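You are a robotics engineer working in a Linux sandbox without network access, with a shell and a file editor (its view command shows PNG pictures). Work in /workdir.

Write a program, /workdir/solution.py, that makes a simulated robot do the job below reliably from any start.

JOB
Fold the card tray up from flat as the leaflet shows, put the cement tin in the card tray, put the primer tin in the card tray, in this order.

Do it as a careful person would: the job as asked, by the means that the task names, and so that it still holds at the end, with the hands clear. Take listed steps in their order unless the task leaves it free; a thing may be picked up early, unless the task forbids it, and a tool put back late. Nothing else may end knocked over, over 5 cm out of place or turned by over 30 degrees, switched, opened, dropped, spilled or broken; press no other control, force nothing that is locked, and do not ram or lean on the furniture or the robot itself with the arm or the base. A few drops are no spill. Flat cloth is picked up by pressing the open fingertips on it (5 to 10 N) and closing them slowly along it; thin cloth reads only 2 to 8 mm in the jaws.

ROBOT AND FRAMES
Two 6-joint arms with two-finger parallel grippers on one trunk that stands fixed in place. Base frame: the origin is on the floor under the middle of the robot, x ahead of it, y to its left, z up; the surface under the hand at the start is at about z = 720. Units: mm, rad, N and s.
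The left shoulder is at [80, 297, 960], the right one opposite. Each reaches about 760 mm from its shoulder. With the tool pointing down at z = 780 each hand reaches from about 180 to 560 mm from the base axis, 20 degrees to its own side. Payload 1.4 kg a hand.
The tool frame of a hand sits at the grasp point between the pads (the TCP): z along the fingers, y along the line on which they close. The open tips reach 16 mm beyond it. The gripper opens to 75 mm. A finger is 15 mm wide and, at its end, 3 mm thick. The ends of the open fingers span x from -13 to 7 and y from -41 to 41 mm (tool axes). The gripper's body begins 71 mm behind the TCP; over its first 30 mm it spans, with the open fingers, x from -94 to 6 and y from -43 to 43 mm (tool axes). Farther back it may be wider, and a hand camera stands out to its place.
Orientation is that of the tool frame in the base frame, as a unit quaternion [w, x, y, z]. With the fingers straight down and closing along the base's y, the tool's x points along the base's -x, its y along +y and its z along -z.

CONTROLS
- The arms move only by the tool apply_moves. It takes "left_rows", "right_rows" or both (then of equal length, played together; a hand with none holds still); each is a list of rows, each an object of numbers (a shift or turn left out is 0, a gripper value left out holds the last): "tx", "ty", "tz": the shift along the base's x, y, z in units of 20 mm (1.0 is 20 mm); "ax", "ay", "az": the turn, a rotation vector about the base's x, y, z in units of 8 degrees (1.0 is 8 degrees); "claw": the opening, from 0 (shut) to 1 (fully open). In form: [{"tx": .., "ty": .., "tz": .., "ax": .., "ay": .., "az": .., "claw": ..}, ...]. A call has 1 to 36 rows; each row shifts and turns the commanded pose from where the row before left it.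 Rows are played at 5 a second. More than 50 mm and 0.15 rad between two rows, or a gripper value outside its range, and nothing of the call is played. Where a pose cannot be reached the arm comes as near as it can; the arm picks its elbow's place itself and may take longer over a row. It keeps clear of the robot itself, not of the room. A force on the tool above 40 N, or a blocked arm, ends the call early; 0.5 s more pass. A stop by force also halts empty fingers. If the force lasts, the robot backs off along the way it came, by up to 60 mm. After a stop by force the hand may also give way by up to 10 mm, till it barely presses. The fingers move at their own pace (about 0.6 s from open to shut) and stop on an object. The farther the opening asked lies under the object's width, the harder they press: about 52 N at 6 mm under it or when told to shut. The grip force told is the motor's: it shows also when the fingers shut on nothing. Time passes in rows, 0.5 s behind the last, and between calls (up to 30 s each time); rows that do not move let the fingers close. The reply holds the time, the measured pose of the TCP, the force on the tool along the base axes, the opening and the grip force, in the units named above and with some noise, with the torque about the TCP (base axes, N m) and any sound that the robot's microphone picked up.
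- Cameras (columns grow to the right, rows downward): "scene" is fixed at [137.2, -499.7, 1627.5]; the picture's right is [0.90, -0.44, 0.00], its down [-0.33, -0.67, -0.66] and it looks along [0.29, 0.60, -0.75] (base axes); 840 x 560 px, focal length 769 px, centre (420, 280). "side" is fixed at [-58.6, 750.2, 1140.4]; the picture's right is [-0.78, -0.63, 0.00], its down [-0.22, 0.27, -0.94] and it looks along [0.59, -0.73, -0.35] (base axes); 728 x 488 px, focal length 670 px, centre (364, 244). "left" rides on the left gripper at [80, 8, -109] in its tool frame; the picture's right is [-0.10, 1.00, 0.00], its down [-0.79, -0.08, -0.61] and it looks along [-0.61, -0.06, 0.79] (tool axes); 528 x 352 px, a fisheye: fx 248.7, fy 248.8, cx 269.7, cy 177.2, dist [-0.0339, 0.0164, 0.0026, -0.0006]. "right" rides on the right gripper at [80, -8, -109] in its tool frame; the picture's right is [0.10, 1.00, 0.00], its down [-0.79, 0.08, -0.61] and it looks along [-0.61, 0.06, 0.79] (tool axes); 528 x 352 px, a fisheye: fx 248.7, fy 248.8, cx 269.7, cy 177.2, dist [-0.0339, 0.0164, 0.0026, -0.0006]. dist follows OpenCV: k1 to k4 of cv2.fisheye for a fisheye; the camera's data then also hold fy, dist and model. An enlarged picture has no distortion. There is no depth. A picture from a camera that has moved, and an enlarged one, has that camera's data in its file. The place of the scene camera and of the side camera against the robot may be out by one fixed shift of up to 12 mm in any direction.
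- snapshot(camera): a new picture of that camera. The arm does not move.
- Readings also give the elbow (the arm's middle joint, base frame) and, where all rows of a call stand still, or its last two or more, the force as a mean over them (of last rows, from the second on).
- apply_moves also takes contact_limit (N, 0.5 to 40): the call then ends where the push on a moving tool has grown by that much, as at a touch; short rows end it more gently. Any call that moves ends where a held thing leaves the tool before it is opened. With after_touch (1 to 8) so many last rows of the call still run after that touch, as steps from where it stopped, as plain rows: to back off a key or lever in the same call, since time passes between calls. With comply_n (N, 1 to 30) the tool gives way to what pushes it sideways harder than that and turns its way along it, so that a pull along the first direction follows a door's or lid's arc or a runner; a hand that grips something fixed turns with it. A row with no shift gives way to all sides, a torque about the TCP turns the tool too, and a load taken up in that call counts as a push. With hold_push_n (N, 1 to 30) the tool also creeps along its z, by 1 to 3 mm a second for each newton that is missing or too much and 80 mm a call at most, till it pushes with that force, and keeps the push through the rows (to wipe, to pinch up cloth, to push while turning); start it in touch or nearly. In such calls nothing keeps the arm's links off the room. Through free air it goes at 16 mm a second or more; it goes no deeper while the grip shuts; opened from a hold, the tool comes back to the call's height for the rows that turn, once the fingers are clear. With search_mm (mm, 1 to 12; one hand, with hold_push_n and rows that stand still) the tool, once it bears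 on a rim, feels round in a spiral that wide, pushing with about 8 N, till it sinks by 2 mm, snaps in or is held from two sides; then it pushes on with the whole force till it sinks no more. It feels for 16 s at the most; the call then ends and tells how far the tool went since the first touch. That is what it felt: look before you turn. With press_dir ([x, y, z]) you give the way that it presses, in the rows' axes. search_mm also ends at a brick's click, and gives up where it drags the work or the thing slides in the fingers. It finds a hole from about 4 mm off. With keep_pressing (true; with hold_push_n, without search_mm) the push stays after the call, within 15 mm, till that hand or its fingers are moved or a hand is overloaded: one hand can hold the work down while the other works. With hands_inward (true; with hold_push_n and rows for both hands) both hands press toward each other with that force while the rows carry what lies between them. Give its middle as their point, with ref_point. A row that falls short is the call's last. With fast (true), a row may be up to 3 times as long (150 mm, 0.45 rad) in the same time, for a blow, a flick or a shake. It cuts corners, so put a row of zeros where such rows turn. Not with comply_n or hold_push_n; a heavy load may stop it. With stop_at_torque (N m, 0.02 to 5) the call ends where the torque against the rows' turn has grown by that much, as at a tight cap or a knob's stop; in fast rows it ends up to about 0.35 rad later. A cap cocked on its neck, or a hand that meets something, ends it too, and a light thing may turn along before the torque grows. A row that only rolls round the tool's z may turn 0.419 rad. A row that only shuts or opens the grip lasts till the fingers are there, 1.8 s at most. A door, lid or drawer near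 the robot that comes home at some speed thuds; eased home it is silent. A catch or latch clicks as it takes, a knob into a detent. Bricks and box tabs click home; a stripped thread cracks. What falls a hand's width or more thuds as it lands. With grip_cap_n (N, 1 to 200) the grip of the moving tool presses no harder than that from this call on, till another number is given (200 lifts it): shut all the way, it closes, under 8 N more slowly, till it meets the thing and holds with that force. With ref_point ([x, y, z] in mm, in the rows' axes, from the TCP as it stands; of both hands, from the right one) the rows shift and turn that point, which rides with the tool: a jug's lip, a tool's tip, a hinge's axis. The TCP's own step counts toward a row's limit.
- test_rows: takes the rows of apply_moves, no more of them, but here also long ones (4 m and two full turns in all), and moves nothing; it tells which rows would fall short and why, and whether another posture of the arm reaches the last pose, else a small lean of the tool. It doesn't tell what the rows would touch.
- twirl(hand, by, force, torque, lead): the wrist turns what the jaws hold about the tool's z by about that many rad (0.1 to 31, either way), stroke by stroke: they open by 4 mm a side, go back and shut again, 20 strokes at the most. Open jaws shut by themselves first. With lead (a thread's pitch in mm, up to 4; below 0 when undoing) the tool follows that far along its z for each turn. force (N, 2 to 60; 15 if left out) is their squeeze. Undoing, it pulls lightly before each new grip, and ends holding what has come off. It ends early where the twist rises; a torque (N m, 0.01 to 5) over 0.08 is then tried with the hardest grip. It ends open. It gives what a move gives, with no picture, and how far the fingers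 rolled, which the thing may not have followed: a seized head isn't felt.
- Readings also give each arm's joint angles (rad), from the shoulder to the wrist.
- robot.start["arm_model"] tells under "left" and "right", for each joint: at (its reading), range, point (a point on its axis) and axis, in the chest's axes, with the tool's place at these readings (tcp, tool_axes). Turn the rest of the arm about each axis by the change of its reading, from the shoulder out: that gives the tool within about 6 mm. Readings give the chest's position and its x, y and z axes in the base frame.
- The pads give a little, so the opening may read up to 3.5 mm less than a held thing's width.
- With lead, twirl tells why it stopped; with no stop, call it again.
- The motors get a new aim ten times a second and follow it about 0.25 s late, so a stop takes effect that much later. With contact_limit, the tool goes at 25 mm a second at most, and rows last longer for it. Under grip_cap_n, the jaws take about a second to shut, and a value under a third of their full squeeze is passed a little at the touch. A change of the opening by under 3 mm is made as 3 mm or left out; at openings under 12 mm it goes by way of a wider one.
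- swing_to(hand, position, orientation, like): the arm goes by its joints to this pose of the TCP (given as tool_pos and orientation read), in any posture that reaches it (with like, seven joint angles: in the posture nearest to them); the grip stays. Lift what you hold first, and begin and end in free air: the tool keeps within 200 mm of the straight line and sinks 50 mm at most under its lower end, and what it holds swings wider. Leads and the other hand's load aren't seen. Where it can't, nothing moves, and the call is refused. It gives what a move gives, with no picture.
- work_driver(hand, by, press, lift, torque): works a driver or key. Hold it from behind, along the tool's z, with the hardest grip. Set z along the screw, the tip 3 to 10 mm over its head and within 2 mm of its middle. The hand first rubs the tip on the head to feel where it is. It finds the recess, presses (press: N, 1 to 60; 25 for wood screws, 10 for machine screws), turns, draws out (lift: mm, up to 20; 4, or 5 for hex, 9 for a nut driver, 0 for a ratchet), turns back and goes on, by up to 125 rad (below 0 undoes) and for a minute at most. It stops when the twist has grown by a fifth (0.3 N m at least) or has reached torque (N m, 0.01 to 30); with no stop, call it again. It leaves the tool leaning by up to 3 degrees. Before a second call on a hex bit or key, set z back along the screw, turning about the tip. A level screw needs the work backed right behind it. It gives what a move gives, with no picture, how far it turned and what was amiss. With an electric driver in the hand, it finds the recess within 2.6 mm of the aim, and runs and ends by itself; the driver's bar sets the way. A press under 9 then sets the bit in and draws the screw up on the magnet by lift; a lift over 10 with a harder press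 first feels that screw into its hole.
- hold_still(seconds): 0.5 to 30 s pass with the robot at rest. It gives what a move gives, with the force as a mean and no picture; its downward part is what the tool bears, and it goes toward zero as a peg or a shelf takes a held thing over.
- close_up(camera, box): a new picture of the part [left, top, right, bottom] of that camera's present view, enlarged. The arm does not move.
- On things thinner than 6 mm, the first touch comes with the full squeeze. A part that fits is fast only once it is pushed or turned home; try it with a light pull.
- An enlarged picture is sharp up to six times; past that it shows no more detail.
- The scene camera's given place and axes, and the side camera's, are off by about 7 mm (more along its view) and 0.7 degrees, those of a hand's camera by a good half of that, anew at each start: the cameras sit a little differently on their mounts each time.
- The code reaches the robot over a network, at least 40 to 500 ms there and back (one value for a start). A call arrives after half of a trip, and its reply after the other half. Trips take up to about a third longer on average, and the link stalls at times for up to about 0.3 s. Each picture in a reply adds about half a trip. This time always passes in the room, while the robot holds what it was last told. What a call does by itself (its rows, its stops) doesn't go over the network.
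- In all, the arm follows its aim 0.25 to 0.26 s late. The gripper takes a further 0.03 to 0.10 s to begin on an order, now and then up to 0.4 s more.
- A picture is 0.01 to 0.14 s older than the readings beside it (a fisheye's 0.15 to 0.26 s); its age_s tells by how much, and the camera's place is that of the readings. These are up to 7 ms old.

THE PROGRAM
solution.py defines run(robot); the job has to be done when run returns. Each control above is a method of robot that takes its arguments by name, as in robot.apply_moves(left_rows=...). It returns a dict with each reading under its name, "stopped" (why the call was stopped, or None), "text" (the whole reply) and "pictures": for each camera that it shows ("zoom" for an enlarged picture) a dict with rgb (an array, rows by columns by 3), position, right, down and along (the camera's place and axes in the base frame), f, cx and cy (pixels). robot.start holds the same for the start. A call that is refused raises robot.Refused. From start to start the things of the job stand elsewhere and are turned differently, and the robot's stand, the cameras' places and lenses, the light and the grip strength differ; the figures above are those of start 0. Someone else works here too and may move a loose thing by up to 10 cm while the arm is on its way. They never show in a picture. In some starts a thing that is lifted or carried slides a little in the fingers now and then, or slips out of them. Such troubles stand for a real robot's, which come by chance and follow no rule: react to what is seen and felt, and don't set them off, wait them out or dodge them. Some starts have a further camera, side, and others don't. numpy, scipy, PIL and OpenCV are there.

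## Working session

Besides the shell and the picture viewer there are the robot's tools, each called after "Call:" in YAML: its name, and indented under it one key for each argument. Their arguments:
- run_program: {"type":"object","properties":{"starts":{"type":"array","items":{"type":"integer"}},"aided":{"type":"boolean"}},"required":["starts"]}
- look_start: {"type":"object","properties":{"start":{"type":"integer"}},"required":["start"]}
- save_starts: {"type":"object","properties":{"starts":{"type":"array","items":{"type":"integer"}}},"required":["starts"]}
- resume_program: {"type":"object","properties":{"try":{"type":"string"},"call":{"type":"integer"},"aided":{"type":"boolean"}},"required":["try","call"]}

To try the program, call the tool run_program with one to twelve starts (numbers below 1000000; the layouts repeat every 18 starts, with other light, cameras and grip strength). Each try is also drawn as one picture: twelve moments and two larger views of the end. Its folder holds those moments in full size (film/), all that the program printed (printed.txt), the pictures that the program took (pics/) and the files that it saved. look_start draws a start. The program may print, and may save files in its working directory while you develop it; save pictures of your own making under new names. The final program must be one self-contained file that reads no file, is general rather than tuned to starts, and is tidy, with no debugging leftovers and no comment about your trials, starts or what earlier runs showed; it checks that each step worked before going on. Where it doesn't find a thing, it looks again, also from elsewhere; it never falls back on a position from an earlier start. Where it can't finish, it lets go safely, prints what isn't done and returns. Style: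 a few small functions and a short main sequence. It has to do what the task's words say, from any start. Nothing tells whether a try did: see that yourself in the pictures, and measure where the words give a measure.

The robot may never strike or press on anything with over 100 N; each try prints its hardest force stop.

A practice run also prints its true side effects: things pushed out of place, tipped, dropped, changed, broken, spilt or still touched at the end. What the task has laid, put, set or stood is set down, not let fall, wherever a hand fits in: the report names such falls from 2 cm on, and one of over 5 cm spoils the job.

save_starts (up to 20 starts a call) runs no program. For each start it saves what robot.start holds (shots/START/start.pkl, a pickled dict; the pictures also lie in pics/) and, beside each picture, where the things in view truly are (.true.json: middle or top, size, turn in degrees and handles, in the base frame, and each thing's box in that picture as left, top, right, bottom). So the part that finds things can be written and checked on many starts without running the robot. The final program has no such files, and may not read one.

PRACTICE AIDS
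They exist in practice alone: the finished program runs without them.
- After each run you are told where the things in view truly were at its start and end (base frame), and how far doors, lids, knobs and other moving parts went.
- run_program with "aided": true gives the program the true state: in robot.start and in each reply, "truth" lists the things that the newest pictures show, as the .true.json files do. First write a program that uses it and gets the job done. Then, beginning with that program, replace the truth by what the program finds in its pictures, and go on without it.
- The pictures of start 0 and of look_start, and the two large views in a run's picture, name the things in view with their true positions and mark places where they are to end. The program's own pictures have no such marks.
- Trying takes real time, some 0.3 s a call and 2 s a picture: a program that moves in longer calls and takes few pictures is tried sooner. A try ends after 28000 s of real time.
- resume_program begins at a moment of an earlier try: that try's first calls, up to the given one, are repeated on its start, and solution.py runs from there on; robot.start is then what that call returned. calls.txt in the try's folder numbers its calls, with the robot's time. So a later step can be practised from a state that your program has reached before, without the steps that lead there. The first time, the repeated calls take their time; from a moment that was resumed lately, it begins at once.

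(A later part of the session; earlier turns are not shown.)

View /workdir/runs/069_start108/film.png

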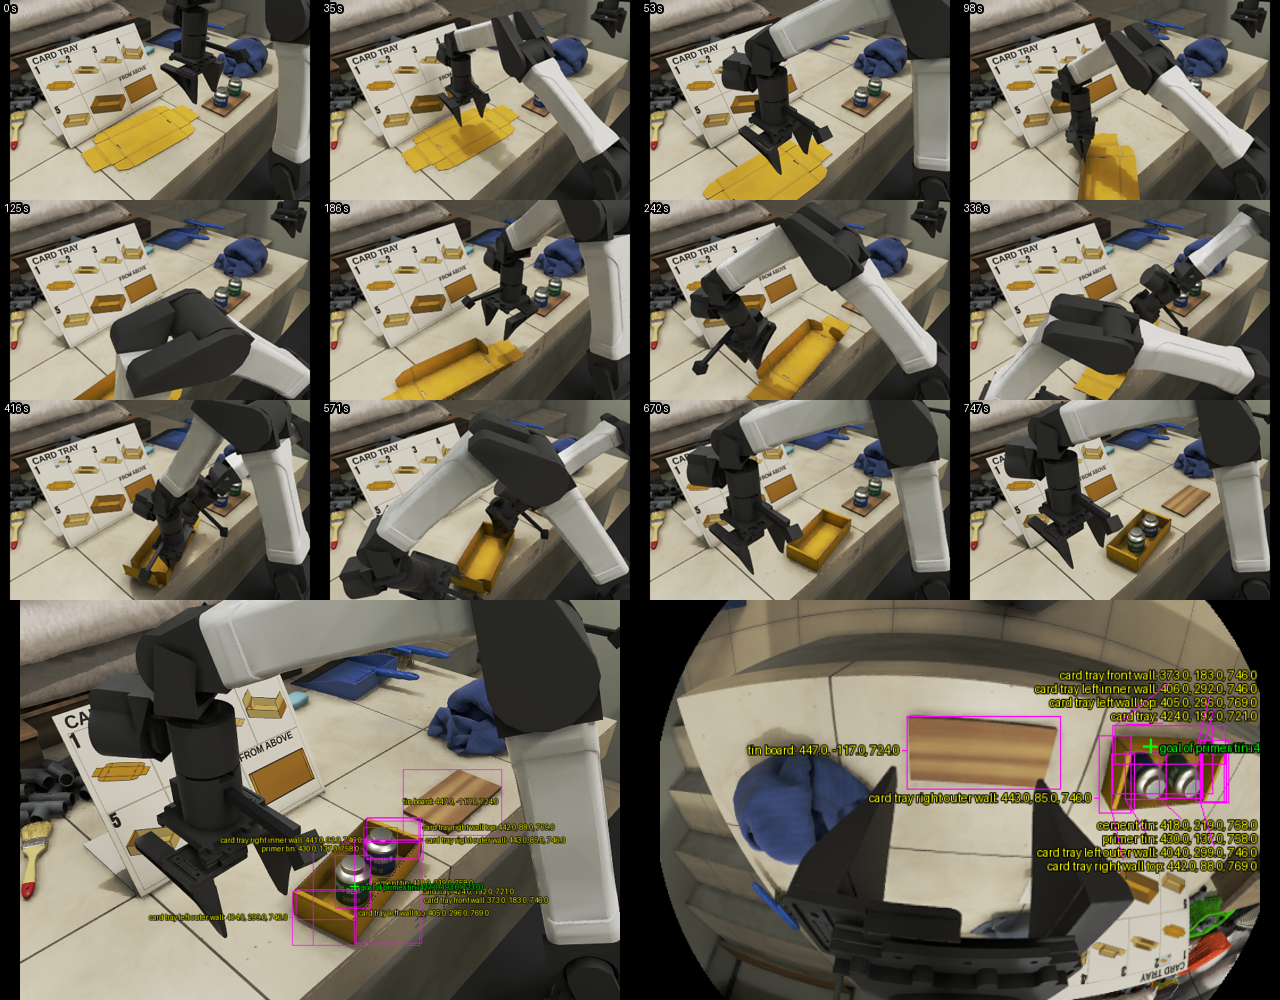

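```bash
cd /workdir && cat build.sh && wc -l src/*.py
```

```text
#!/bin/bash
# build.sh final | build.sh [-c runs/X/ckN.pkl] ['python lines to append']
cd /workdir
python3 - "$@" <<'PY'
import sys, base64, re
a = sys.argv[1:]
s = '\n\n\n'.join(open(f'src/{n}.py').read().strip('\n') for n in ('a_geo', 'b_vis', 'c_arm', 'd_steps')) + '\n'
if a[:1] != ['final']:
    s += open('src/hooks.py').read()
    open('dev/core.py', 'w').write(s)
    if a[:1] == ['-c']:
        s += f"CK = ({re.search(r'ck([0-9]+)', a[1]).group(1)}, '{base64.b64encode(open(a[1], 'rb').read()).decode()}')\n"; a = a[2:]
    if a[:1] == ['-v']:
        import pickle
        s += f"CK = ({a[2]}, '{base64.b64encode(pickle.load(open(a[1], 'rb'))[2]).decode()}')\n"; a = a[3:]
    s += '\n'.join(a) + '\n'
open('solution.py', 'w').write(s)
PY
python3 -m py_compile solution.py; date
  150 src/a_geo.py
  211 src/b_vis.py
  293 src/c_arm.py
  621 src/d_steps.py
   86 src/hooks.py
 1361 total
```

```bash
cd /workdir && cat src/a_geo.py src/b_vis.py
```

```text
"""Fold the card tray up from flat, then stand the cement tin and the primer tin in it.

Lengths are in mm, angles in degrees. The tray's own axes are u (along it, toward the robot's left),
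v (across it, toward the robot) and h (up from the counter).
"""
from contextlib import suppress
from itertools import takewhile

import cv2
import numpy as np
from scipy.spatial import ConvexHull
from scipy.spatial.transform import Rotation

X, Y, Z = np.eye(3)
TABLE, CARD = 720.0, 2.5  # the counter's height and the card's thickness
BODY = 160.0  # the robot's own body reaches forward to this x


class Trouble(Exception):
    """A step did not go as planned."""


def check(condition, trouble):
    if not condition:
        raise Trouble(trouble)


# ---------------------------------------------------------------- geometry

def unit(v):
    v = np.asarray(v, float)
    return v / (np.linalg.norm(v, axis=-1, keepdims=True) + 1e-12)


def rot(axis, angle):
    return Rotation.from_rotvec(unit(axis) * np.radians(angle)).as_matrix()


def turn_of(R):
    return np.degrees(Rotation.from_matrix(R).as_rotvec())


def axes(z, x):
    """The orientation with this z axis whose x axis lies nearest to x."""
    z = unit(z)
    x = unit(x - z * (x @ z))
    return np.stack([x, np.cross(z, x), z], 1)


def pose(R=np.eye(3), p=(0, 0, 0)):
    T = np.eye(4)
    T[:3, :3], T[:3, 3] = R, p
    return T


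def apply(T, points):
    return np.asarray(points, float) @ T[:3, :3].T + T[:3, 3]


def about(point, axis, angle):
    R = rot(axis, angle)
    return pose(R, point - R @ point)


def nudge(x):
    return pose(Rotation.from_rotvec(np.radians(x[3:6])).as_matrix(), x[:3])


def up(T, height):
    return pose(p=(0, 0, height)) @ T


def back(T, distance):
    return T @ pose(p=(0, 0, -distance))


def on_table(x, y, turn):
    return pose(rot(Z, turn), (x, y, TABLE))


# ---------------------------------------------------------------- the card

def make_panels():
    """name: (parent, point on the hinge, hinge axis, outline in the flat blank, the outline's folded sides)"""
    panels = {'floor': (None, None, None, np.array([(1, -1), (1, 1), (-1, 1), (-1, -1)]) * (108.3, 51.5), None)}
    wall = np.array([(104.8, 51.5), (104.8, 99.8), (-104.8, 99.8), (-104.8, 51.5)])
    ear = np.array([(104.8, 54.8), (147.5, 54.8), (151.5, 58.6), (151.5, 81.3), (127, 96.2), (104.8, 97.6)])
    outer = np.array([(108.3, -53), (156.3, -53), (156.3, 53), (108.3, 53)])
    top = np.array([(156.3, -48.8), (163, -48.4), (163, 48.4), (156.3, 48.8)])
    inner = np.array([(163, -48.4), (208, -45.8), (208, -10), (211, -8), (211, 8), (208, 10), (208, 45.8), (163, 48.4)])
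    for s in (1, -1):
        panels['wall', s] = ('floor', 51.5 * s * Y, s * X, wall * (1, s), (0, 2, 3))
    for e in (1, -1):
        for s in (1, -1):
            panels['ear', e, s] = (('wall', s), 104.8 * e * X, -e * Y, ear * (e, s), (5,))
        panels['outer', e] = ('floor', 108.3 * e * X, -e * Y, outer * (e, 1), (1, 3))
        panels['top', e] = (('outer', e), 156.3 * e * X, -e * Y, top * (e, 1), (1, 3))
        panels['inner', e] = (('top', e), 163 * e * X, -e * Y, inner * (e, 1), (7,))
    return panels


def make_rim(outline, folded):
    """Points along a panel's outline: their places, tangents, outward directions, and whether the side is cut."""
    corners, rows = np.c_[outline, np.zeros(len(outline))], []
    for i, (a, b) in enumerate(zip(corners, np.roll(corners, -1, 0))):
        tangent, count = unit(b - a), int(np.linalg.norm(b - a) / 4)
        outward = np.cross(tangent, Z)
        outward *= np.sign(outward @ (a - corners.mean(0)))
        rows += [(a + (b - a) * (k + 0.5) / count, tangent, outward, i not in folded) for k in range(count)]
    return [np.array(column) for column in zip(*rows)]


PANELS = make_panels()
HINGES = list(PANELS)[1:]
RIMS = {name: make_rim(*PANELS[name][3:]) for name in HINGES}
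HULLS = {name: ConvexHull(panel[3]).equations for name, panel in PANELS.items()}
FRONT, BACK = WALLS = ('wall', 1), ('wall', -1)
FLAP = [('outer', 1), ('top', 1), ('inner', 1)]
FLAP_SHAPES = [(0, 0, 0), (22, 8, 4), (48, 8, 4), (48, 27, 3), (50, 57, 10), (50, 55, 33), (50, 45, 60), (90, 88, 92)]


def panel_poses(place, angles, lift=(0, 0, 0)):
    """The pose of each panel. A panel's own frame is that of the flat blank, with z = 0 inside the card."""
    poses = {'floor': up(on_table(*place), CARD / 2) @ nudge(np.r_[0, 0, lift, 0])}
    for name in HINGES:
        parent, point, axis = PANELS[name][:3]
        poses[name] = poses[parent] @ about(point, axis, angles.get(name, 0.0))
    return poses


def outlines(poses):
    """The outline of each panel in the base frame, finely divided."""
    for name, T in poses.items():
        corners = np.c_[PANELS[name][3], np.zeros(len(PANELS[name][3]))]
        yield apply(T, np.linspace(corners, np.roll(corners, -1, 0), 8, axis=1).reshape(-1, 3))


def nearest_panel(eye, points, poses, skip):
    """For the sight line through each point, the distance to the nearest other panel, the point's being 1."""
    nearest = np.full(len(points), np.inf)
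    for name, T in poses.items():
        if name != skip:
            origin, way = (eye - T[:3, 3]) @ T[:3, :3], (points - eye) @ T[:3, :3]
            s = -origin[2] / np.where(np.abs(way[:, 2]) < 1e-9, 1e-9, way[:, 2])
            spot, hull = origin[:2] + way[:, :2] * s[:, None], HULLS[name]
            inside = (spot @ hull[:, :2].T + hull[:, 2] < 0.5).all(1) & (s > 0)
            nearest = np.where(inside, np.minimum(nearest, s), nearest)
    return nearest


# ---------------------------------------------------------------- pictures

class View:
    """A picture, balanced to the counter's white, with its lens and its pose T in the base frame."""

    def __init__(self, picture):
        self.lens = picture
        frame = np.stack([picture[key] for key in ('right', 'down', 'along')], 1)
        self.given = self.T = pose(Rotation.from_matrix(frame).as_matrix(), picture['position'])
        rgb = cv2.GaussianBlur(picture['rgb'].astype(np.float32), (0, 0), 0.7)
        grey = rgb.min(2)
        rgb *= 200 / np.median(rgb[grey >= np.percentile(grey, 80)], axis=0)
        self.red, self.green, self.blue = r, g, b = cv2.split(rgb)
        self.light = rgb.max(2)
        self.chroma = np.minimum(r, g * 1.15) - b
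        self.yellow = self.chroma / (self.light + 12)
        closed = cv2.morphologyEx(self.light, cv2.MORPH_CLOSE, np.ones((7, 7)))
        self.flutes = cv2.GaussianBlur((closed - self.light) / (closed + 1), (0, 0), 1.5)
        # 1 on card, -1 on anything else that is bright, 0 in the dark, where a hand may hide the card
        self.card = np.where(self.yellow > 0.42, 1, np.where(self.light > 100, -1, 0)).astype(np.float32)

    def pixels(self, points, T=None):
        T, lens = self.T if T is None else T, self.lens
        x, y, z = np.moveaxis((np.asarray(points, float) - T[:3, 3]) @ T[:3, :3], -1, 0)
        if lens.get('model') == 'fisheye':
            radius = np.hypot(x, y) + 1e-9
            angle = np.minimum(np.arctan2(radius, z), 2.0)
            s = angle * np.polyval([*lens['dist'][::-1], 1], angle ** 2) / radius
            return np.stack([lens['cx'] + lens['f'] * x * s, lens['cy'] + lens['fy'] * y * s], -1)
        s = lens['f'] / np.maximum(z, 1e-3)
        return np.stack([lens['cx'] + x * s, lens['cy'] + y * s], -1) - 0.5

    def normals(self, points, tangent, outward):
        """Where edges lie in the picture, and their outward normals there."""
        uv = self.pixels(points)
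        normal = unit(self.pixels(points + tangent) - uv)[:, ::-1] * (1, -1)
        return uv, normal * np.sign(((self.pixels(points + outward) - uv) * normal).sum(1))[:, None]

    def silhouette(self, poses):
        return fill(self.light.shape, [self.pixels(line) for line in outlines(poses)])


def sample(image, uv, outside=0.0):
    grid = np.clip(uv, -9, 9999).astype(np.float32).reshape(-1, uv.shape[-2], 2)
    return cv2.remap(image, grid, None, cv2.INTER_LINEAR, borderValue=outside).reshape(uv.shape[:-1])


def fill(shape, polygons):
    mask = np.zeros(shape, np.uint8)
    for polygon in polygons:
        cv2.fillPoly(mask, [np.round(np.clip(polygon, -9999, 9999)).astype(np.int32)], 1)
    return mask


def table_grid(x0, x1, y0, y1, step, z):
    x, y = np.meshgrid(np.arange(x0, x1, step), np.arange(y0, y1, step))
    return np.stack([x, y, np.full(x.shape, z)], -1)


def steepest_fall(image, uv, normal, reach):
    """Along each normal, the place where the image falls most steeply, and the size of that fall."""
    steps = np.arange(-reach - 1.5, reach + 1.6, 0.5)
    line = sample(image, uv[:, None] + normal[:, None] * steps[:, None], np.nan)
    fall, steps = np.nan_to_num(line[:, :-4] - line[:, 4:]), steps[2:-2]
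    best = (fall * np.exp(-0.5 * (steps / (reach + 1)) ** 2))[:, 1:-1].argmax(1) + 1
    a, b, c = (fall[np.arange(len(uv)), best + k] for k in (-1, 0, 1))
    offset = steps[best] + 0.5 * np.clip(0.5 * (a - c) / np.minimum(a - 2 * b + c, -1e-6), -1, 1)
    return uv + normal * offset[:, None], b


def rim_matches(view, poses, reach):
    """For each panel: visible points of its outline, the edges that the picture shows for them, their normals."""
    eye, matches = view.T[:3, 3], []
    for name, (spot, tangent, outward, cut) in RIMS.items():
        T = poses[name]
        R, sight = T[:3, :3], (eye - apply(T, spot)) @ T[:3, :3]
        far, sight = np.linalg.norm(sight, axis=1), unit(sight)
        facing, pixel = (sight * outward).sum(1), far / view.lens['f']
        side = np.where(cut[:, None], Z * np.sign(sight[:, 2:]), unit(outward - sight * facing[:, None]))
        local, cut_width = spot + side * CARD / 2, np.maximum(CARD * facing / pixel, 0) * cut
        points, outward = apply(T, local), outward @ R.T
        ok = (np.abs(sight[:, 2]) > 0.15) & ((points - eye) @ view.T[:3, 2] > 0.3 * far)
        ok &= nearest_panel(eye, points, poses, name) > 1 - 1.5 / far
        beside = points + outward * np.maximum(2.5 * pixel, 3)[:, None]
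        ok &= (cut_width > 1.5) | np.isinf(nearest_panel(eye, beside, poses, name))
        if ok.any():
            uv, normal = view.normals(points[ok], tangent[ok] @ R.T, outward[ok])
            edge, fall = steepest_fall(view.chroma, uv, normal, reach)
            within, beyond = edge - 2.5 * normal, edge + normal * (cut_width[ok, None] + 3.5)
            good = (sample(view.yellow, within) > 0.38) & (fall > 0.2 * sample(view.chroma, within))
            good &= sample(view.light, beyond) > 0.45 * sample(view.light, within)
            matches.append((name, local[ok][good], edge[good], normal[good]))
    return matches


def agreement(view, poses):
    """How well the picture bears out the card's outline, from -1 to 1."""
    mask = view.silhouette(poses)
    wide, narrow = np.ones((21, 21)), np.ones((5, 5))
    inside = cv2.erode(mask, narrow) > cv2.erode(mask, wide)
    outside = cv2.dilate(mask, wide) > cv2.dilate(mask, narrow)
    votes = np.r_[view.card[inside], -view.card[outside]]
    return votes.sum() / (np.abs(votes).sum() + 100)


def flute_score(view, poses, name):
    """How much of a panel's upper cut edge falls on the dark flutes that show in cut corrugated card."""
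    spot, _, outward, cut = RIMS[name]
    points = apply(poses[name], spot)
    sight = unit(view.T[:3, 3] - points)
    points = points[cut & ((sight * (outward @ poses[name][:3, :3].T)).sum(1) > 0.3)]
    return sample(view.flutes, view.pixels(np.r_[points, [view.T[:3, 3] - view.T[:3, 2]]])).sum()


def search_card(views, place, angles, turns, step=5.0):
    """How well the card, folded by these angles, covers what looks like card, and at which rough place (x, y, turn)."""
    grid, half, best = table_grid(100, 900, -400, 850, step, TABLE), int(260 / step), (-np.inf,)
    seen = [sample(view.card, view.pixels(grid)) for view in views]
    for turn in turns:
        lines, score = list(outlines(panel_poses((*place[:2], turn), angles))), 0
        for view, card in zip(views, seen):
            eye = view.T[:3, 3]
            cast = [eye + (line - eye) * (eye[2] - TABLE) / (eye[2] - line[:, 2:]) for line in lines]
            shape = fill((2 * half + 1,) * 2, [(line[:, :2] - place[:2]) / step + half for line in cast])
            kernel = 2 * shape.astype(np.float32) - cv2.dilate(shape, np.ones((7, 7)))
            score = score + cv2.filter2D(card, -1, kernel / np.abs(kernel).sum(), borderType=cv2.BORDER_CONSTANT)
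        _, top, _, (i, j) = cv2.minMaxLoc(score)
        best = max(best, (top, *grid[j, i, :2], turn))
    return best[0], best[1:]


def finger_outline(opening):
    """Points, tangents and outward directions of the open fingers' silhouette, in tool axes."""
    y = opening / 2 + 0.57
    parts = [((6.1, y + 2.9, 13), (6.1, y + 5.0, 0), 6, Y), ((6.1, y + 5.0, 0), (6.1, y + 8.3, -15), 6, Y),
             ((6.1, y + 8.3, -15), (6.1, y + 19.1, -40), 8, Y), ((-9.5, y, 13), (-33, y, -20), 14, -Y),
             ((6.1, y + 0.9, 15.3), (6.1, y + 1.9, 15.3), 4, Z)]
    rows = [np.array([a + np.subtract(b, a) * (k + 0.5) / count, unit(np.subtract(b, a)), outward]) * (1, side, 1)
            for side in (1, -1) for a, b, count, outward in parts for k in range(count)]
    return np.array(rows).transpose(1, 0, 2)


def fit_mount(view, tool, opening):
    """A hand camera's true pose in tool axes, from where it sees the open fingers."""
    mount, x = np.linalg.inv(tool) @ view.T, np.zeros(6)
    points, tangent, outward = finger_outline(opening)
    prior = np.diag(np.array([3, 3, 4.5, 0.2, 0.2, 0.2]) ** -2.0)
    for reach in (14, 10, 6, 3, 2):
        view.T = mount @ nudge(x)
        uv, normal = view.normals(points, tangent, outward)
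        edge, fall = steepest_fall(-view.light, uv, normal, reach)
        for _ in range(3):
            misses = np.array([((view.pixels(points, mount @ nudge(x + d)) - edge) * normal).sum(1)[fall > 15]
                               for d in 0.01 * np.eye(7, 6, -1)])
            H, g = robust_terms(misses[0], (misses[1:] - misses[0]).T / 0.01, reach / 3)
            x -= np.linalg.solve(H + prior, g + prior @ x)
    return mount @ nudge(x)


def robust_terms(miss, jacobian, scale):
    """The Gauss-Newton matrix and gradient, with little weight on misses well over scale."""
    weight = 1 / (1 + (miss / scale) ** 2) / max(scale, 1.2) ** 2
    return jacobian.T @ (jacobian * weight[:, None]), jacobian.T @ (weight * miss)


def label_colour(view, tin, distance):
    """From 0 to 1: how much each pixel looks like this tin's label, green for cement and blue for primer.

    Patches that are too wide for a tin at this distance are left out."""
    lead = view.green - np.maximum(view.red, view.blue) if tin == 'cement' else view.blue - np.maximum(view.red, view.green)
    colour = np.clip(lead / (view.light + 10) * (8 if tin == 'cement' else 5) - 0.4, 0, 1)
    disc = cv2.getStructuringElement(cv2.MORPH_ELLIPSE, (int(32 * view.lens['f'] / distance) * 2 + 1,) * 2)
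    wide = cv2.morphologyEx(cv2.medianBlur(np.uint8(colour > 0.3), 9), cv2.MORPH_OPEN, disc)
    return colour * (cv2.dilate(wide, np.ones((9, 9))) == 0)


def tin_scores(view, colour, feet):
    """For a tin standing at each of these places: the colour on its label, less that right around the label."""
    toward = unit((view.T[:3, 3] - feet) * (1, 1, 0))[..., None, :]

    def mean_at(spots):
        radius, angle, height = np.array(spots, float).T[:, :, None]
        offset = radius * (toward * np.cos(np.radians(angle)) + np.cross(Z, toward) * np.sin(np.radians(angle)))
        return sample(colour, view.pixels(feet[..., None, :] + offset + height * Z)).mean(-1)
    label = [(26, angle, height) for angle in (-62, -40, -14, 14, 40, 62) for height in (5.5, 9, 18, 28, 45, 48.5)]
    sides = [[(radius, angle, height) for radius in (27.5, 31) for height in (6, 20, 34, 47)] for angle in (-78, 78)]
    rims = [[(26, angle, height) for angle in (-45, -15, 15, 45) for height in pair] for pair in ((2, -2), (52, 56))]
    spills = np.array([mean_at(spots) for spots in sides + rims])
    return mean_at(label) - 0.6 * spills.mean(0) - 0.4 * spills.max(0)


def find_tin(view, tin, area):
    """The foot of the tin that stands within area (x0, x1, y0, y1), on the board or lower, and a score up to 1."""
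    feet = table_grid(*area, 5.0, TABLE + 5).reshape(-1, 3)
    colour = label_colour(view, tin, np.linalg.norm(feet + 40 * Z - view.T[:3, 3], axis=1).min())
    foot = feet[tin_scores(view, colour, feet).argmax()]
    feet = np.concatenate([table_grid(*around(foot, 14), 1.5, TABLE + h).reshape(-1, 3) for h in range(-7, 18, 2)])
    scores = tin_scores(view, colour, feet) - 0.04 * ((feet[:, 2] - foot[2]) / 10) ** 2
    return feet[scores > scores.max() - 0.015].mean(0), scores.max()


def shows_tin(view, foot):
    """Whether the bare metal top of a tin that stands at foot hides the card behind it."""
    top = [foot + rot(Z, angle) @ (radius, 0, h) for angle in range(0, 360, 30) for radius, h in ((8, 70), (15, 55))]
    return (sample(view.yellow, view.pixels(top), 1) < 0.4).mean() > 0.8


def around(point, half):
    return point[0] - half, point[0] + half, point[1] - half, point[1] + half
```

```bash
cd /workdir && cat src/c_arm.py
```

```text
# ---------------------------------------------------------------- the arms

TIP = pose(p=(0, 0, 16))
STIFFNESS = np.array([80, 80, 80, 10, 10, 10.0])  # of the joints, in N m per rad
JOINTS = [0, 1, 3, 4, 5, 6]  # the readings of the six joints that move


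class Chain:
    """Forward and inverse kinematics of one arm."""

    def __init__(self, start, name):
        model, chest = start['arm_model'][name], np.array(start['chest position'])
        self.at, self.limits = np.array(model['at'])[JOINTS], np.array(model['range'])[JOINTS]
        self.points, self.axes = np.array(model['point'])[JOINTS] + chest, unit(np.array(model['axis'])[JOINTS])
        self.tool = pose(Rotation.from_matrix(np.array(model['tool_axes']).T).as_matrix(), model['tcp'] + chest)

    def forward(self, q):
        """The tool's pose, and each joint's axis and a point on it."""
        T, directions, points = np.eye(4), [], []
        turns = Rotation.from_rotvec(self.axes * (q - self.at)[:, None]).as_matrix()
        for turn, axis, point in zip(turns, self.axes, self.points):
            directions.append(T[:3, :3] @ axis)
            points.append(apply(T, point))
            T = T @ pose(turn, point - turn @ point)
        return T @ self.tool, np.array(directions), np.array(points)

    def inverse(self, goal, q, offset):
        """The joint angles near q that reach goal, within the limits shifted by offset; None if there are none."""
        for _ in range(60):
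            T, directions, points = self.forward(q)
            miss = np.r_[(goal - T)[:3, 3] / 200, np.radians(turn_of(goal[:3, :3] @ T[:3, :3].T))]
            if np.abs(miss).max() < 2e-4:
                return q
            J = np.r_[np.cross(directions, T[:3, 3] - points).T / 200, directions.T]
            step = np.linalg.solve(J.T @ J + 2e-4 * np.eye(6), J.T @ miss)
            q = np.clip(q + step * min(1, 0.4 / np.abs(step).max()), *(self.limits.T + offset + [[0.03], [-0.03]]))
        return None


class Hand:
    """One arm. It takes and gives true poses of the fingertips' middle, allowing for the errors of its readings."""

    def __init__(self, world, name):
        self.world, self.name, self.chain = world, name, Chain(world.reply, name)
        self.command, self.seen_at, self.holding = self.read(), self.joints(), 0.0
        self.mount = fit_mount(View(world.reply['pictures'][name]), self.read(), self.get('opening'))

    def get(self, key):
        return self.world.reply[f'{self.name}_{key}']

    def joints(self):
        return np.array(self.get('joint angles'))[JOINTS]

    def read(self):
        return pose(Rotation.from_quat(np.roll(self.get('orientation'), -1)).as_matrix(), self.get('tool_pos'))

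    def tool(self, error):
        true = pose(p=error[6:]) @ self.chain.forward(self.joints() + np.radians(error[:6]))[0]
        return true @ np.linalg.inv(self.chain.forward(self.joints())[0]) @ self.read()

    def tip(self):
        return self.tool(self.world.x[ERROR[self.name]]) @ TIP

    def follow(self, tips, push=(0, 0, 0)):
        """The joint readings to ask for so that the fingertips pass these poses, as far as they are in reach."""
        error = self.world.x[ERROR[self.name]]
        offset, shift = np.radians(error[:6]), pose(p=-error[6:])
        q, commands = self.joints() + offset, []
        for tip in tips:
            goal = shift @ tip @ np.linalg.inv(TIP)
            q = self.chain.inverse(goal, q, offset)
            if q is None and not commands:
                q = self.chain.inverse(goal, self.chain.at * (1, 1, 1, 1, 1, 0), offset)
            if q is None:
                break
            directions, points = self.chain.forward(q)[1:]
            commands.append(q - offset + np.cross(directions, (shift @ tip)[:3, 3] - points) @ push / 1000 / STIFFNESS)
        return commands

    def solve(self, tips, push=(0, 0, 0)):
        commands = self.follow(tips, push)
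        if len(commands) < len(tips):
            raise Trouble(f'the {self.name} hand cannot reach {tips[len(commands)][:3, 3].round()}')
        return commands

    def reaches(self, *tips):
        return len(self.follow(tips)) == len(tips)

    def rows_to(self, goal, step, angle):
        shift, turn = (goal - self.command)[:3, 3], turn_of(goal[:3, :3] @ self.command[:3, :3].T)
        count = int(np.ceil(max(1, np.linalg.norm(shift) / step, np.linalg.norm(turn) / angle)))
        self.command = goal
        return [dict(zip(('tx', 'ty', 'tz', 'ax', 'ay', 'az'), (np.r_[shift / 20, turn / 8] / count).tolist()))] * count

    def rows(self, joints, step, angle):
        return [row for q in joints for row in self.rows_to(self.chain.forward(q)[0], step, angle)]

    def play(self, rows, opening=None, rest=0, **options):
        """Play rows. A stop, a pose out of reach and a lost grip are troubles; card that yields to the jaws is not."""
        if opening is not None:
            rows = [dict(rows[0], claw=opening / 75)] + rows[1:]
        rows, hands = rows + [{}] * rest, self.world.hands.values()
        for first in range(0, len(rows), 36):
            reply = self.world.call('apply_moves', **{self.name + '_rows': rows[first:first + 36]}, **options)
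            short = 'out of reach' in reply['text']
            for hand in hands if reply['stopped'] else [self] * short:
                hand.command = hand.read()
            for hand in hands:
                if hand.get('opening') < 0.5 * hand.holding:
                    hand.holding = 0.0
                    raise Trouble(f'the {hand.name} hand lost its grip')
            if short or reply['stopped'] and 'left the tool' not in reply['stopped']:
                raise Trouble(reply['stopped'] or f'the {self.name} hand fell short')
            if reply['stopped']:
                return

    def move(self, *tips, opening=None, rest=0, step=25, angle=7, push=(0, 0, 0)):
        self.play(self.rows(self.solve(tips, push), step, angle), opening, rest)

    def travel(self, tip, opening=None, rest=2):
        """Go to tip through free air, with all joints turning evenly."""
        now, goal = self.joints(), self.solve([tip])[0]
        self.play(self.rows(np.linspace(now, goal, 2 + int(np.abs(goal - now).max() / 0.1))[1:], 40, 8.4), opening, rest)

    def settle(self, tip):
        """Go to tip in free air, and make up for the sag and friction of the joints."""
        self.move(tip, step=15, rest=1)
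        goal, self.command = self.command, self.read()
        self.play(self.rows_to(goal, 10, 5), rest=1)

    def rise(self, height):
        """Draw back a little along the fingers and go up to this height, as well as the arm can."""
        if self.tip()[2, 3] < height:
            goal = back(self.read(), 20)
            self.play(self.rows_to(goal, 10, 5) + self.rows_to(up(goal, height - self.tip()[2, 3]), 20, 5), rest=1)

    def jaws(self, opening, force=200):
        self.play([{}], opening, rest=2, grip_cap_n=force)

    def pinch(self, width, force=60):
        """Shut the jaws, and check that they hold something about this thick."""
        self.jaws(0, force)
        if abs(self.get('opening') - width) > 1.1 + 0.08 * width:
            raise Trouble(f'the {self.name} jaws read {self.get("opening")} mm, not {width}')
        self.holding = width

    def let_go(self, opening=36, rise=25):
        """Take the load off the arm, open the jaws, and draw back along the fingers."""
        tip, self.holding = self.tip(), 0.0
        self.move(tip, opening=(opening + self.get('opening')) / 2, rest=2)
        self.move(back(tip, 20), back(tip, 35), up(back(tip, 50), rise), opening=opening, step=15)


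# ---------------------------------------------------------------- what is known

PLACE, LIFT, ANGLES = slice(0, 3), slice(3, 6), slice(6, 18)
ERROR = {'left': slice(18, 27), 'right': slice(27, 36), 'scene': slice(36, 42), 'side': slice(42, 48)}
NEAR, WIDE = (12, 8, 5, 3, 2), (30, 20, 12, 8, 5, 3, 2)  # how far from the expected edges to look, in pixels


class World:
    """The card's place and hinge angles and the errors of arms and cameras, as a mean x and a covariance."""

    def __init__(self, robot):
        self.robot, self.reply = robot, robot.start
        self.clicks = self.snags = self.searches = 0
        self.edge, self.tins, self.picked = None, {}, {}
        self.rest = {FRONT: 0.0, BACK: 0.0}  # the angles to which the long walls spring back
        arm, camera = [1.0, 1.5, 1.5, 4, 3, 3, 12, 12, 8], [8, 8, 8, 0.5, 0.5, 0.5]
        self.x = np.r_[450, 250, 90, np.zeros(45)]
        self.cov = np.diag(np.r_[30, 30, 10, np.full(15, 0.01), arm, arm, camera, camera] ** 2)
        self.hands = {name: Hand(self, name) for name in ('left', 'right')}
        self.left, self.right = self.hands.values()
        self.fixed = [name for name in ('scene', 'side') if name in robot.start['pictures']]

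    def call(self, control, **arguments):
        reply = getattr(self.robot, control)(**arguments)
        self.reply = reply if 'left_tool_pos' in reply else self.reply
        self.clicks += 'click' in reply['text']
        return reply

    def frame(self):
        return on_table(*self.x[PLACE])

    def place_at(self, frame):
        self.x[PLACE] = *frame[:2, 3], np.degrees(np.arctan2(frame[1, 0], frame[0, 0]))

    def angles(self, x=None):
        return dict(zip(HINGES, (self.x if x is None else x)[ANGLES]))

    def angle(self, hinge):
        return self.angles()[hinge]

    def poses(self, x=None, changed=()):
        x = self.x if x is None else x
        return panel_poses(x[PLACE], {**self.angles(x), **dict(changed)}, x[LIFT])

    def reset(self, part, value, sigma):
        index = np.arange(len(self.x))[part]
        self.x[index] = value
        self.cov[index, :] = self.cov[:, index] = 0
        self.cov[index, index] = np.square(sigma)

    def expect(self, hinge, angle, sigma=3):
        self.reset([ANGLES.start + HINGES.index(hinge)], angle, sigma)

    def expect_all(self, hinges, angles, sigma):
        for hinge, angle in zip(hinges, angles):
            self.expect(hinge, angle, sigma)

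    def loosen(self, shift, turn):
        self.cov[PLACE, PLACE] += np.diag(np.square([shift, shift, turn]))

    def flip(self):
        """Name the card's parts anew after it has been turned round."""
        order = np.arange(len(self.x))
        order[ANGLES] = [ANGLES.start + HINGES.index((name[0], *(-k for k in name[1:]))) for name in HINGES]
        self.x, self.cov = self.x[order], self.cov[np.ix_(order, order)]
        self.x[2] = (self.x[2] + 270) % 360 - 90
        self.rest = {FRONT: self.rest[BACK], BACK: self.rest[FRONT]}

    def camera(self, name, view, x):
        if name in self.hands:
            return self.hands[name].tool(x[ERROR[name]]) @ self.hands[name].mount
        return view.given @ nudge(x[ERROR[name]])

    def view(self, name):
        """Take a picture. An arm's errors have changed a little if it has moved since its last one."""
        if name in self.hands:
            hand = self.hands[name]
            moved, hand.seen_at = min(1.0, 0.1 + np.linalg.norm(hand.joints() - hand.seen_at)), hand.joints()
            self.cov[ERROR[name], ERROR[name]] += np.diag([0.04] * 6 + [1.0] * 3) * moved
        view = View(self.call('snapshot', camera=name)['pictures'][name])
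        view.T = self.camera(name, view, self.x)
        return view

    def fit(self, name, view, reaches, offset=0.0):
        """Fit everything to the card's edges in a view of the camera name, beginning this far off the mean."""
        x, prior, steps = self.x + offset, np.linalg.inv(self.cov), 0.01 * np.eye(len(self.x))
        view.T = self.camera(name, view, x)
        for reach in reaches:
            matches = rim_matches(view, self.poses(x), reach)
            if not matches:
                return
            edge, normal = (np.concatenate([match[k] for match in matches]) for k in (2, 3))

            def misses(poses, T):
                points = np.concatenate([apply(poses[panel], local) for panel, local, _, _ in matches])
                return ((view.pixels(points, T) - edge) * normal).sum(1)
            for _ in range(2):
                poses, jacobian = self.poses(x), np.zeros((len(edge), len(x)))
                miss = misses(poses, view.T)
                for i in range(ANGLES.stop):
                    jacobian[:, i] = (misses(self.poses(x + steps[i]), view.T) - miss) / 0.01
                for i in range(len(x))[ERROR[name]]:
                    jacobian[:, i] = (misses(poses, self.camera(name, view, x + steps[i])) - miss) / 0.01
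                H, g = robust_terms(miss, jacobian, reach / 3)
                x = x - np.linalg.solve(prior + H, prior @ (x - self.x) + g)
                view.T = self.camera(name, view, x)
        self.x, self.cov = x, np.linalg.inv(prior + H)

    def measure(self, view, hinges):
        """Find the angles of long walls or ears, or the shape of the left flap, with no guess to start from."""
        def score(shape):
            poses = self.poses(changed=zip(group, shape))
            return (view.card * view.silhouette(poses)).sum() + 200 * flute_score(view, poses, hinge)
        for hinge in hinges:
            group, shapes = (FLAP, FLAP_SHAPES) if hinge in FLAP else ([hinge], np.arange(0, 98, 2)[:, None])
            shape = max(shapes, key=score)
            self.expect_all(group, shape, 1 if shape[0] == 0 or min(shape) > 85 and hinge in FLAP else 6)

    def look(self, name, reaches=NEAR, measure=()):
        """Take a picture and fit the card to it, from further guesses as long as the fit is poor or far-fetched."""
        view, random, part = self.view(name), np.random.default_rng(0), np.r_[PLACE, ERROR[name]]
        mean, cov, best, top = self.x, self.cov, (self.x, self.cov), 0.5
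        for guess in range(13):
            self.x, self.cov = mean.copy(), cov.copy()
            if guess:
                self.fit(name, view, WIDE, np.linalg.cholesky(cov) @ random.normal(0, 1.3, len(mean)))
            else:
                self.measure(view, measure)
                self.fit(name, view, reaches)
            if measure:
                self.cov = cov.copy()
                self.measure(view, measure)
                self.fit(name, view, (5, 3, 2))
            change, score = (self.x - mean)[part], agreement(view, self.poses())
            if score > top + 0.04 and change @ np.linalg.solve(cov[np.ix_(part, part)], change) < 100:
                best, top = (self.x, self.cov), score
            if top > 0.84:
                break
        self.x, self.cov = best
        check(top > 0.5, 'the card is not where it was')
```

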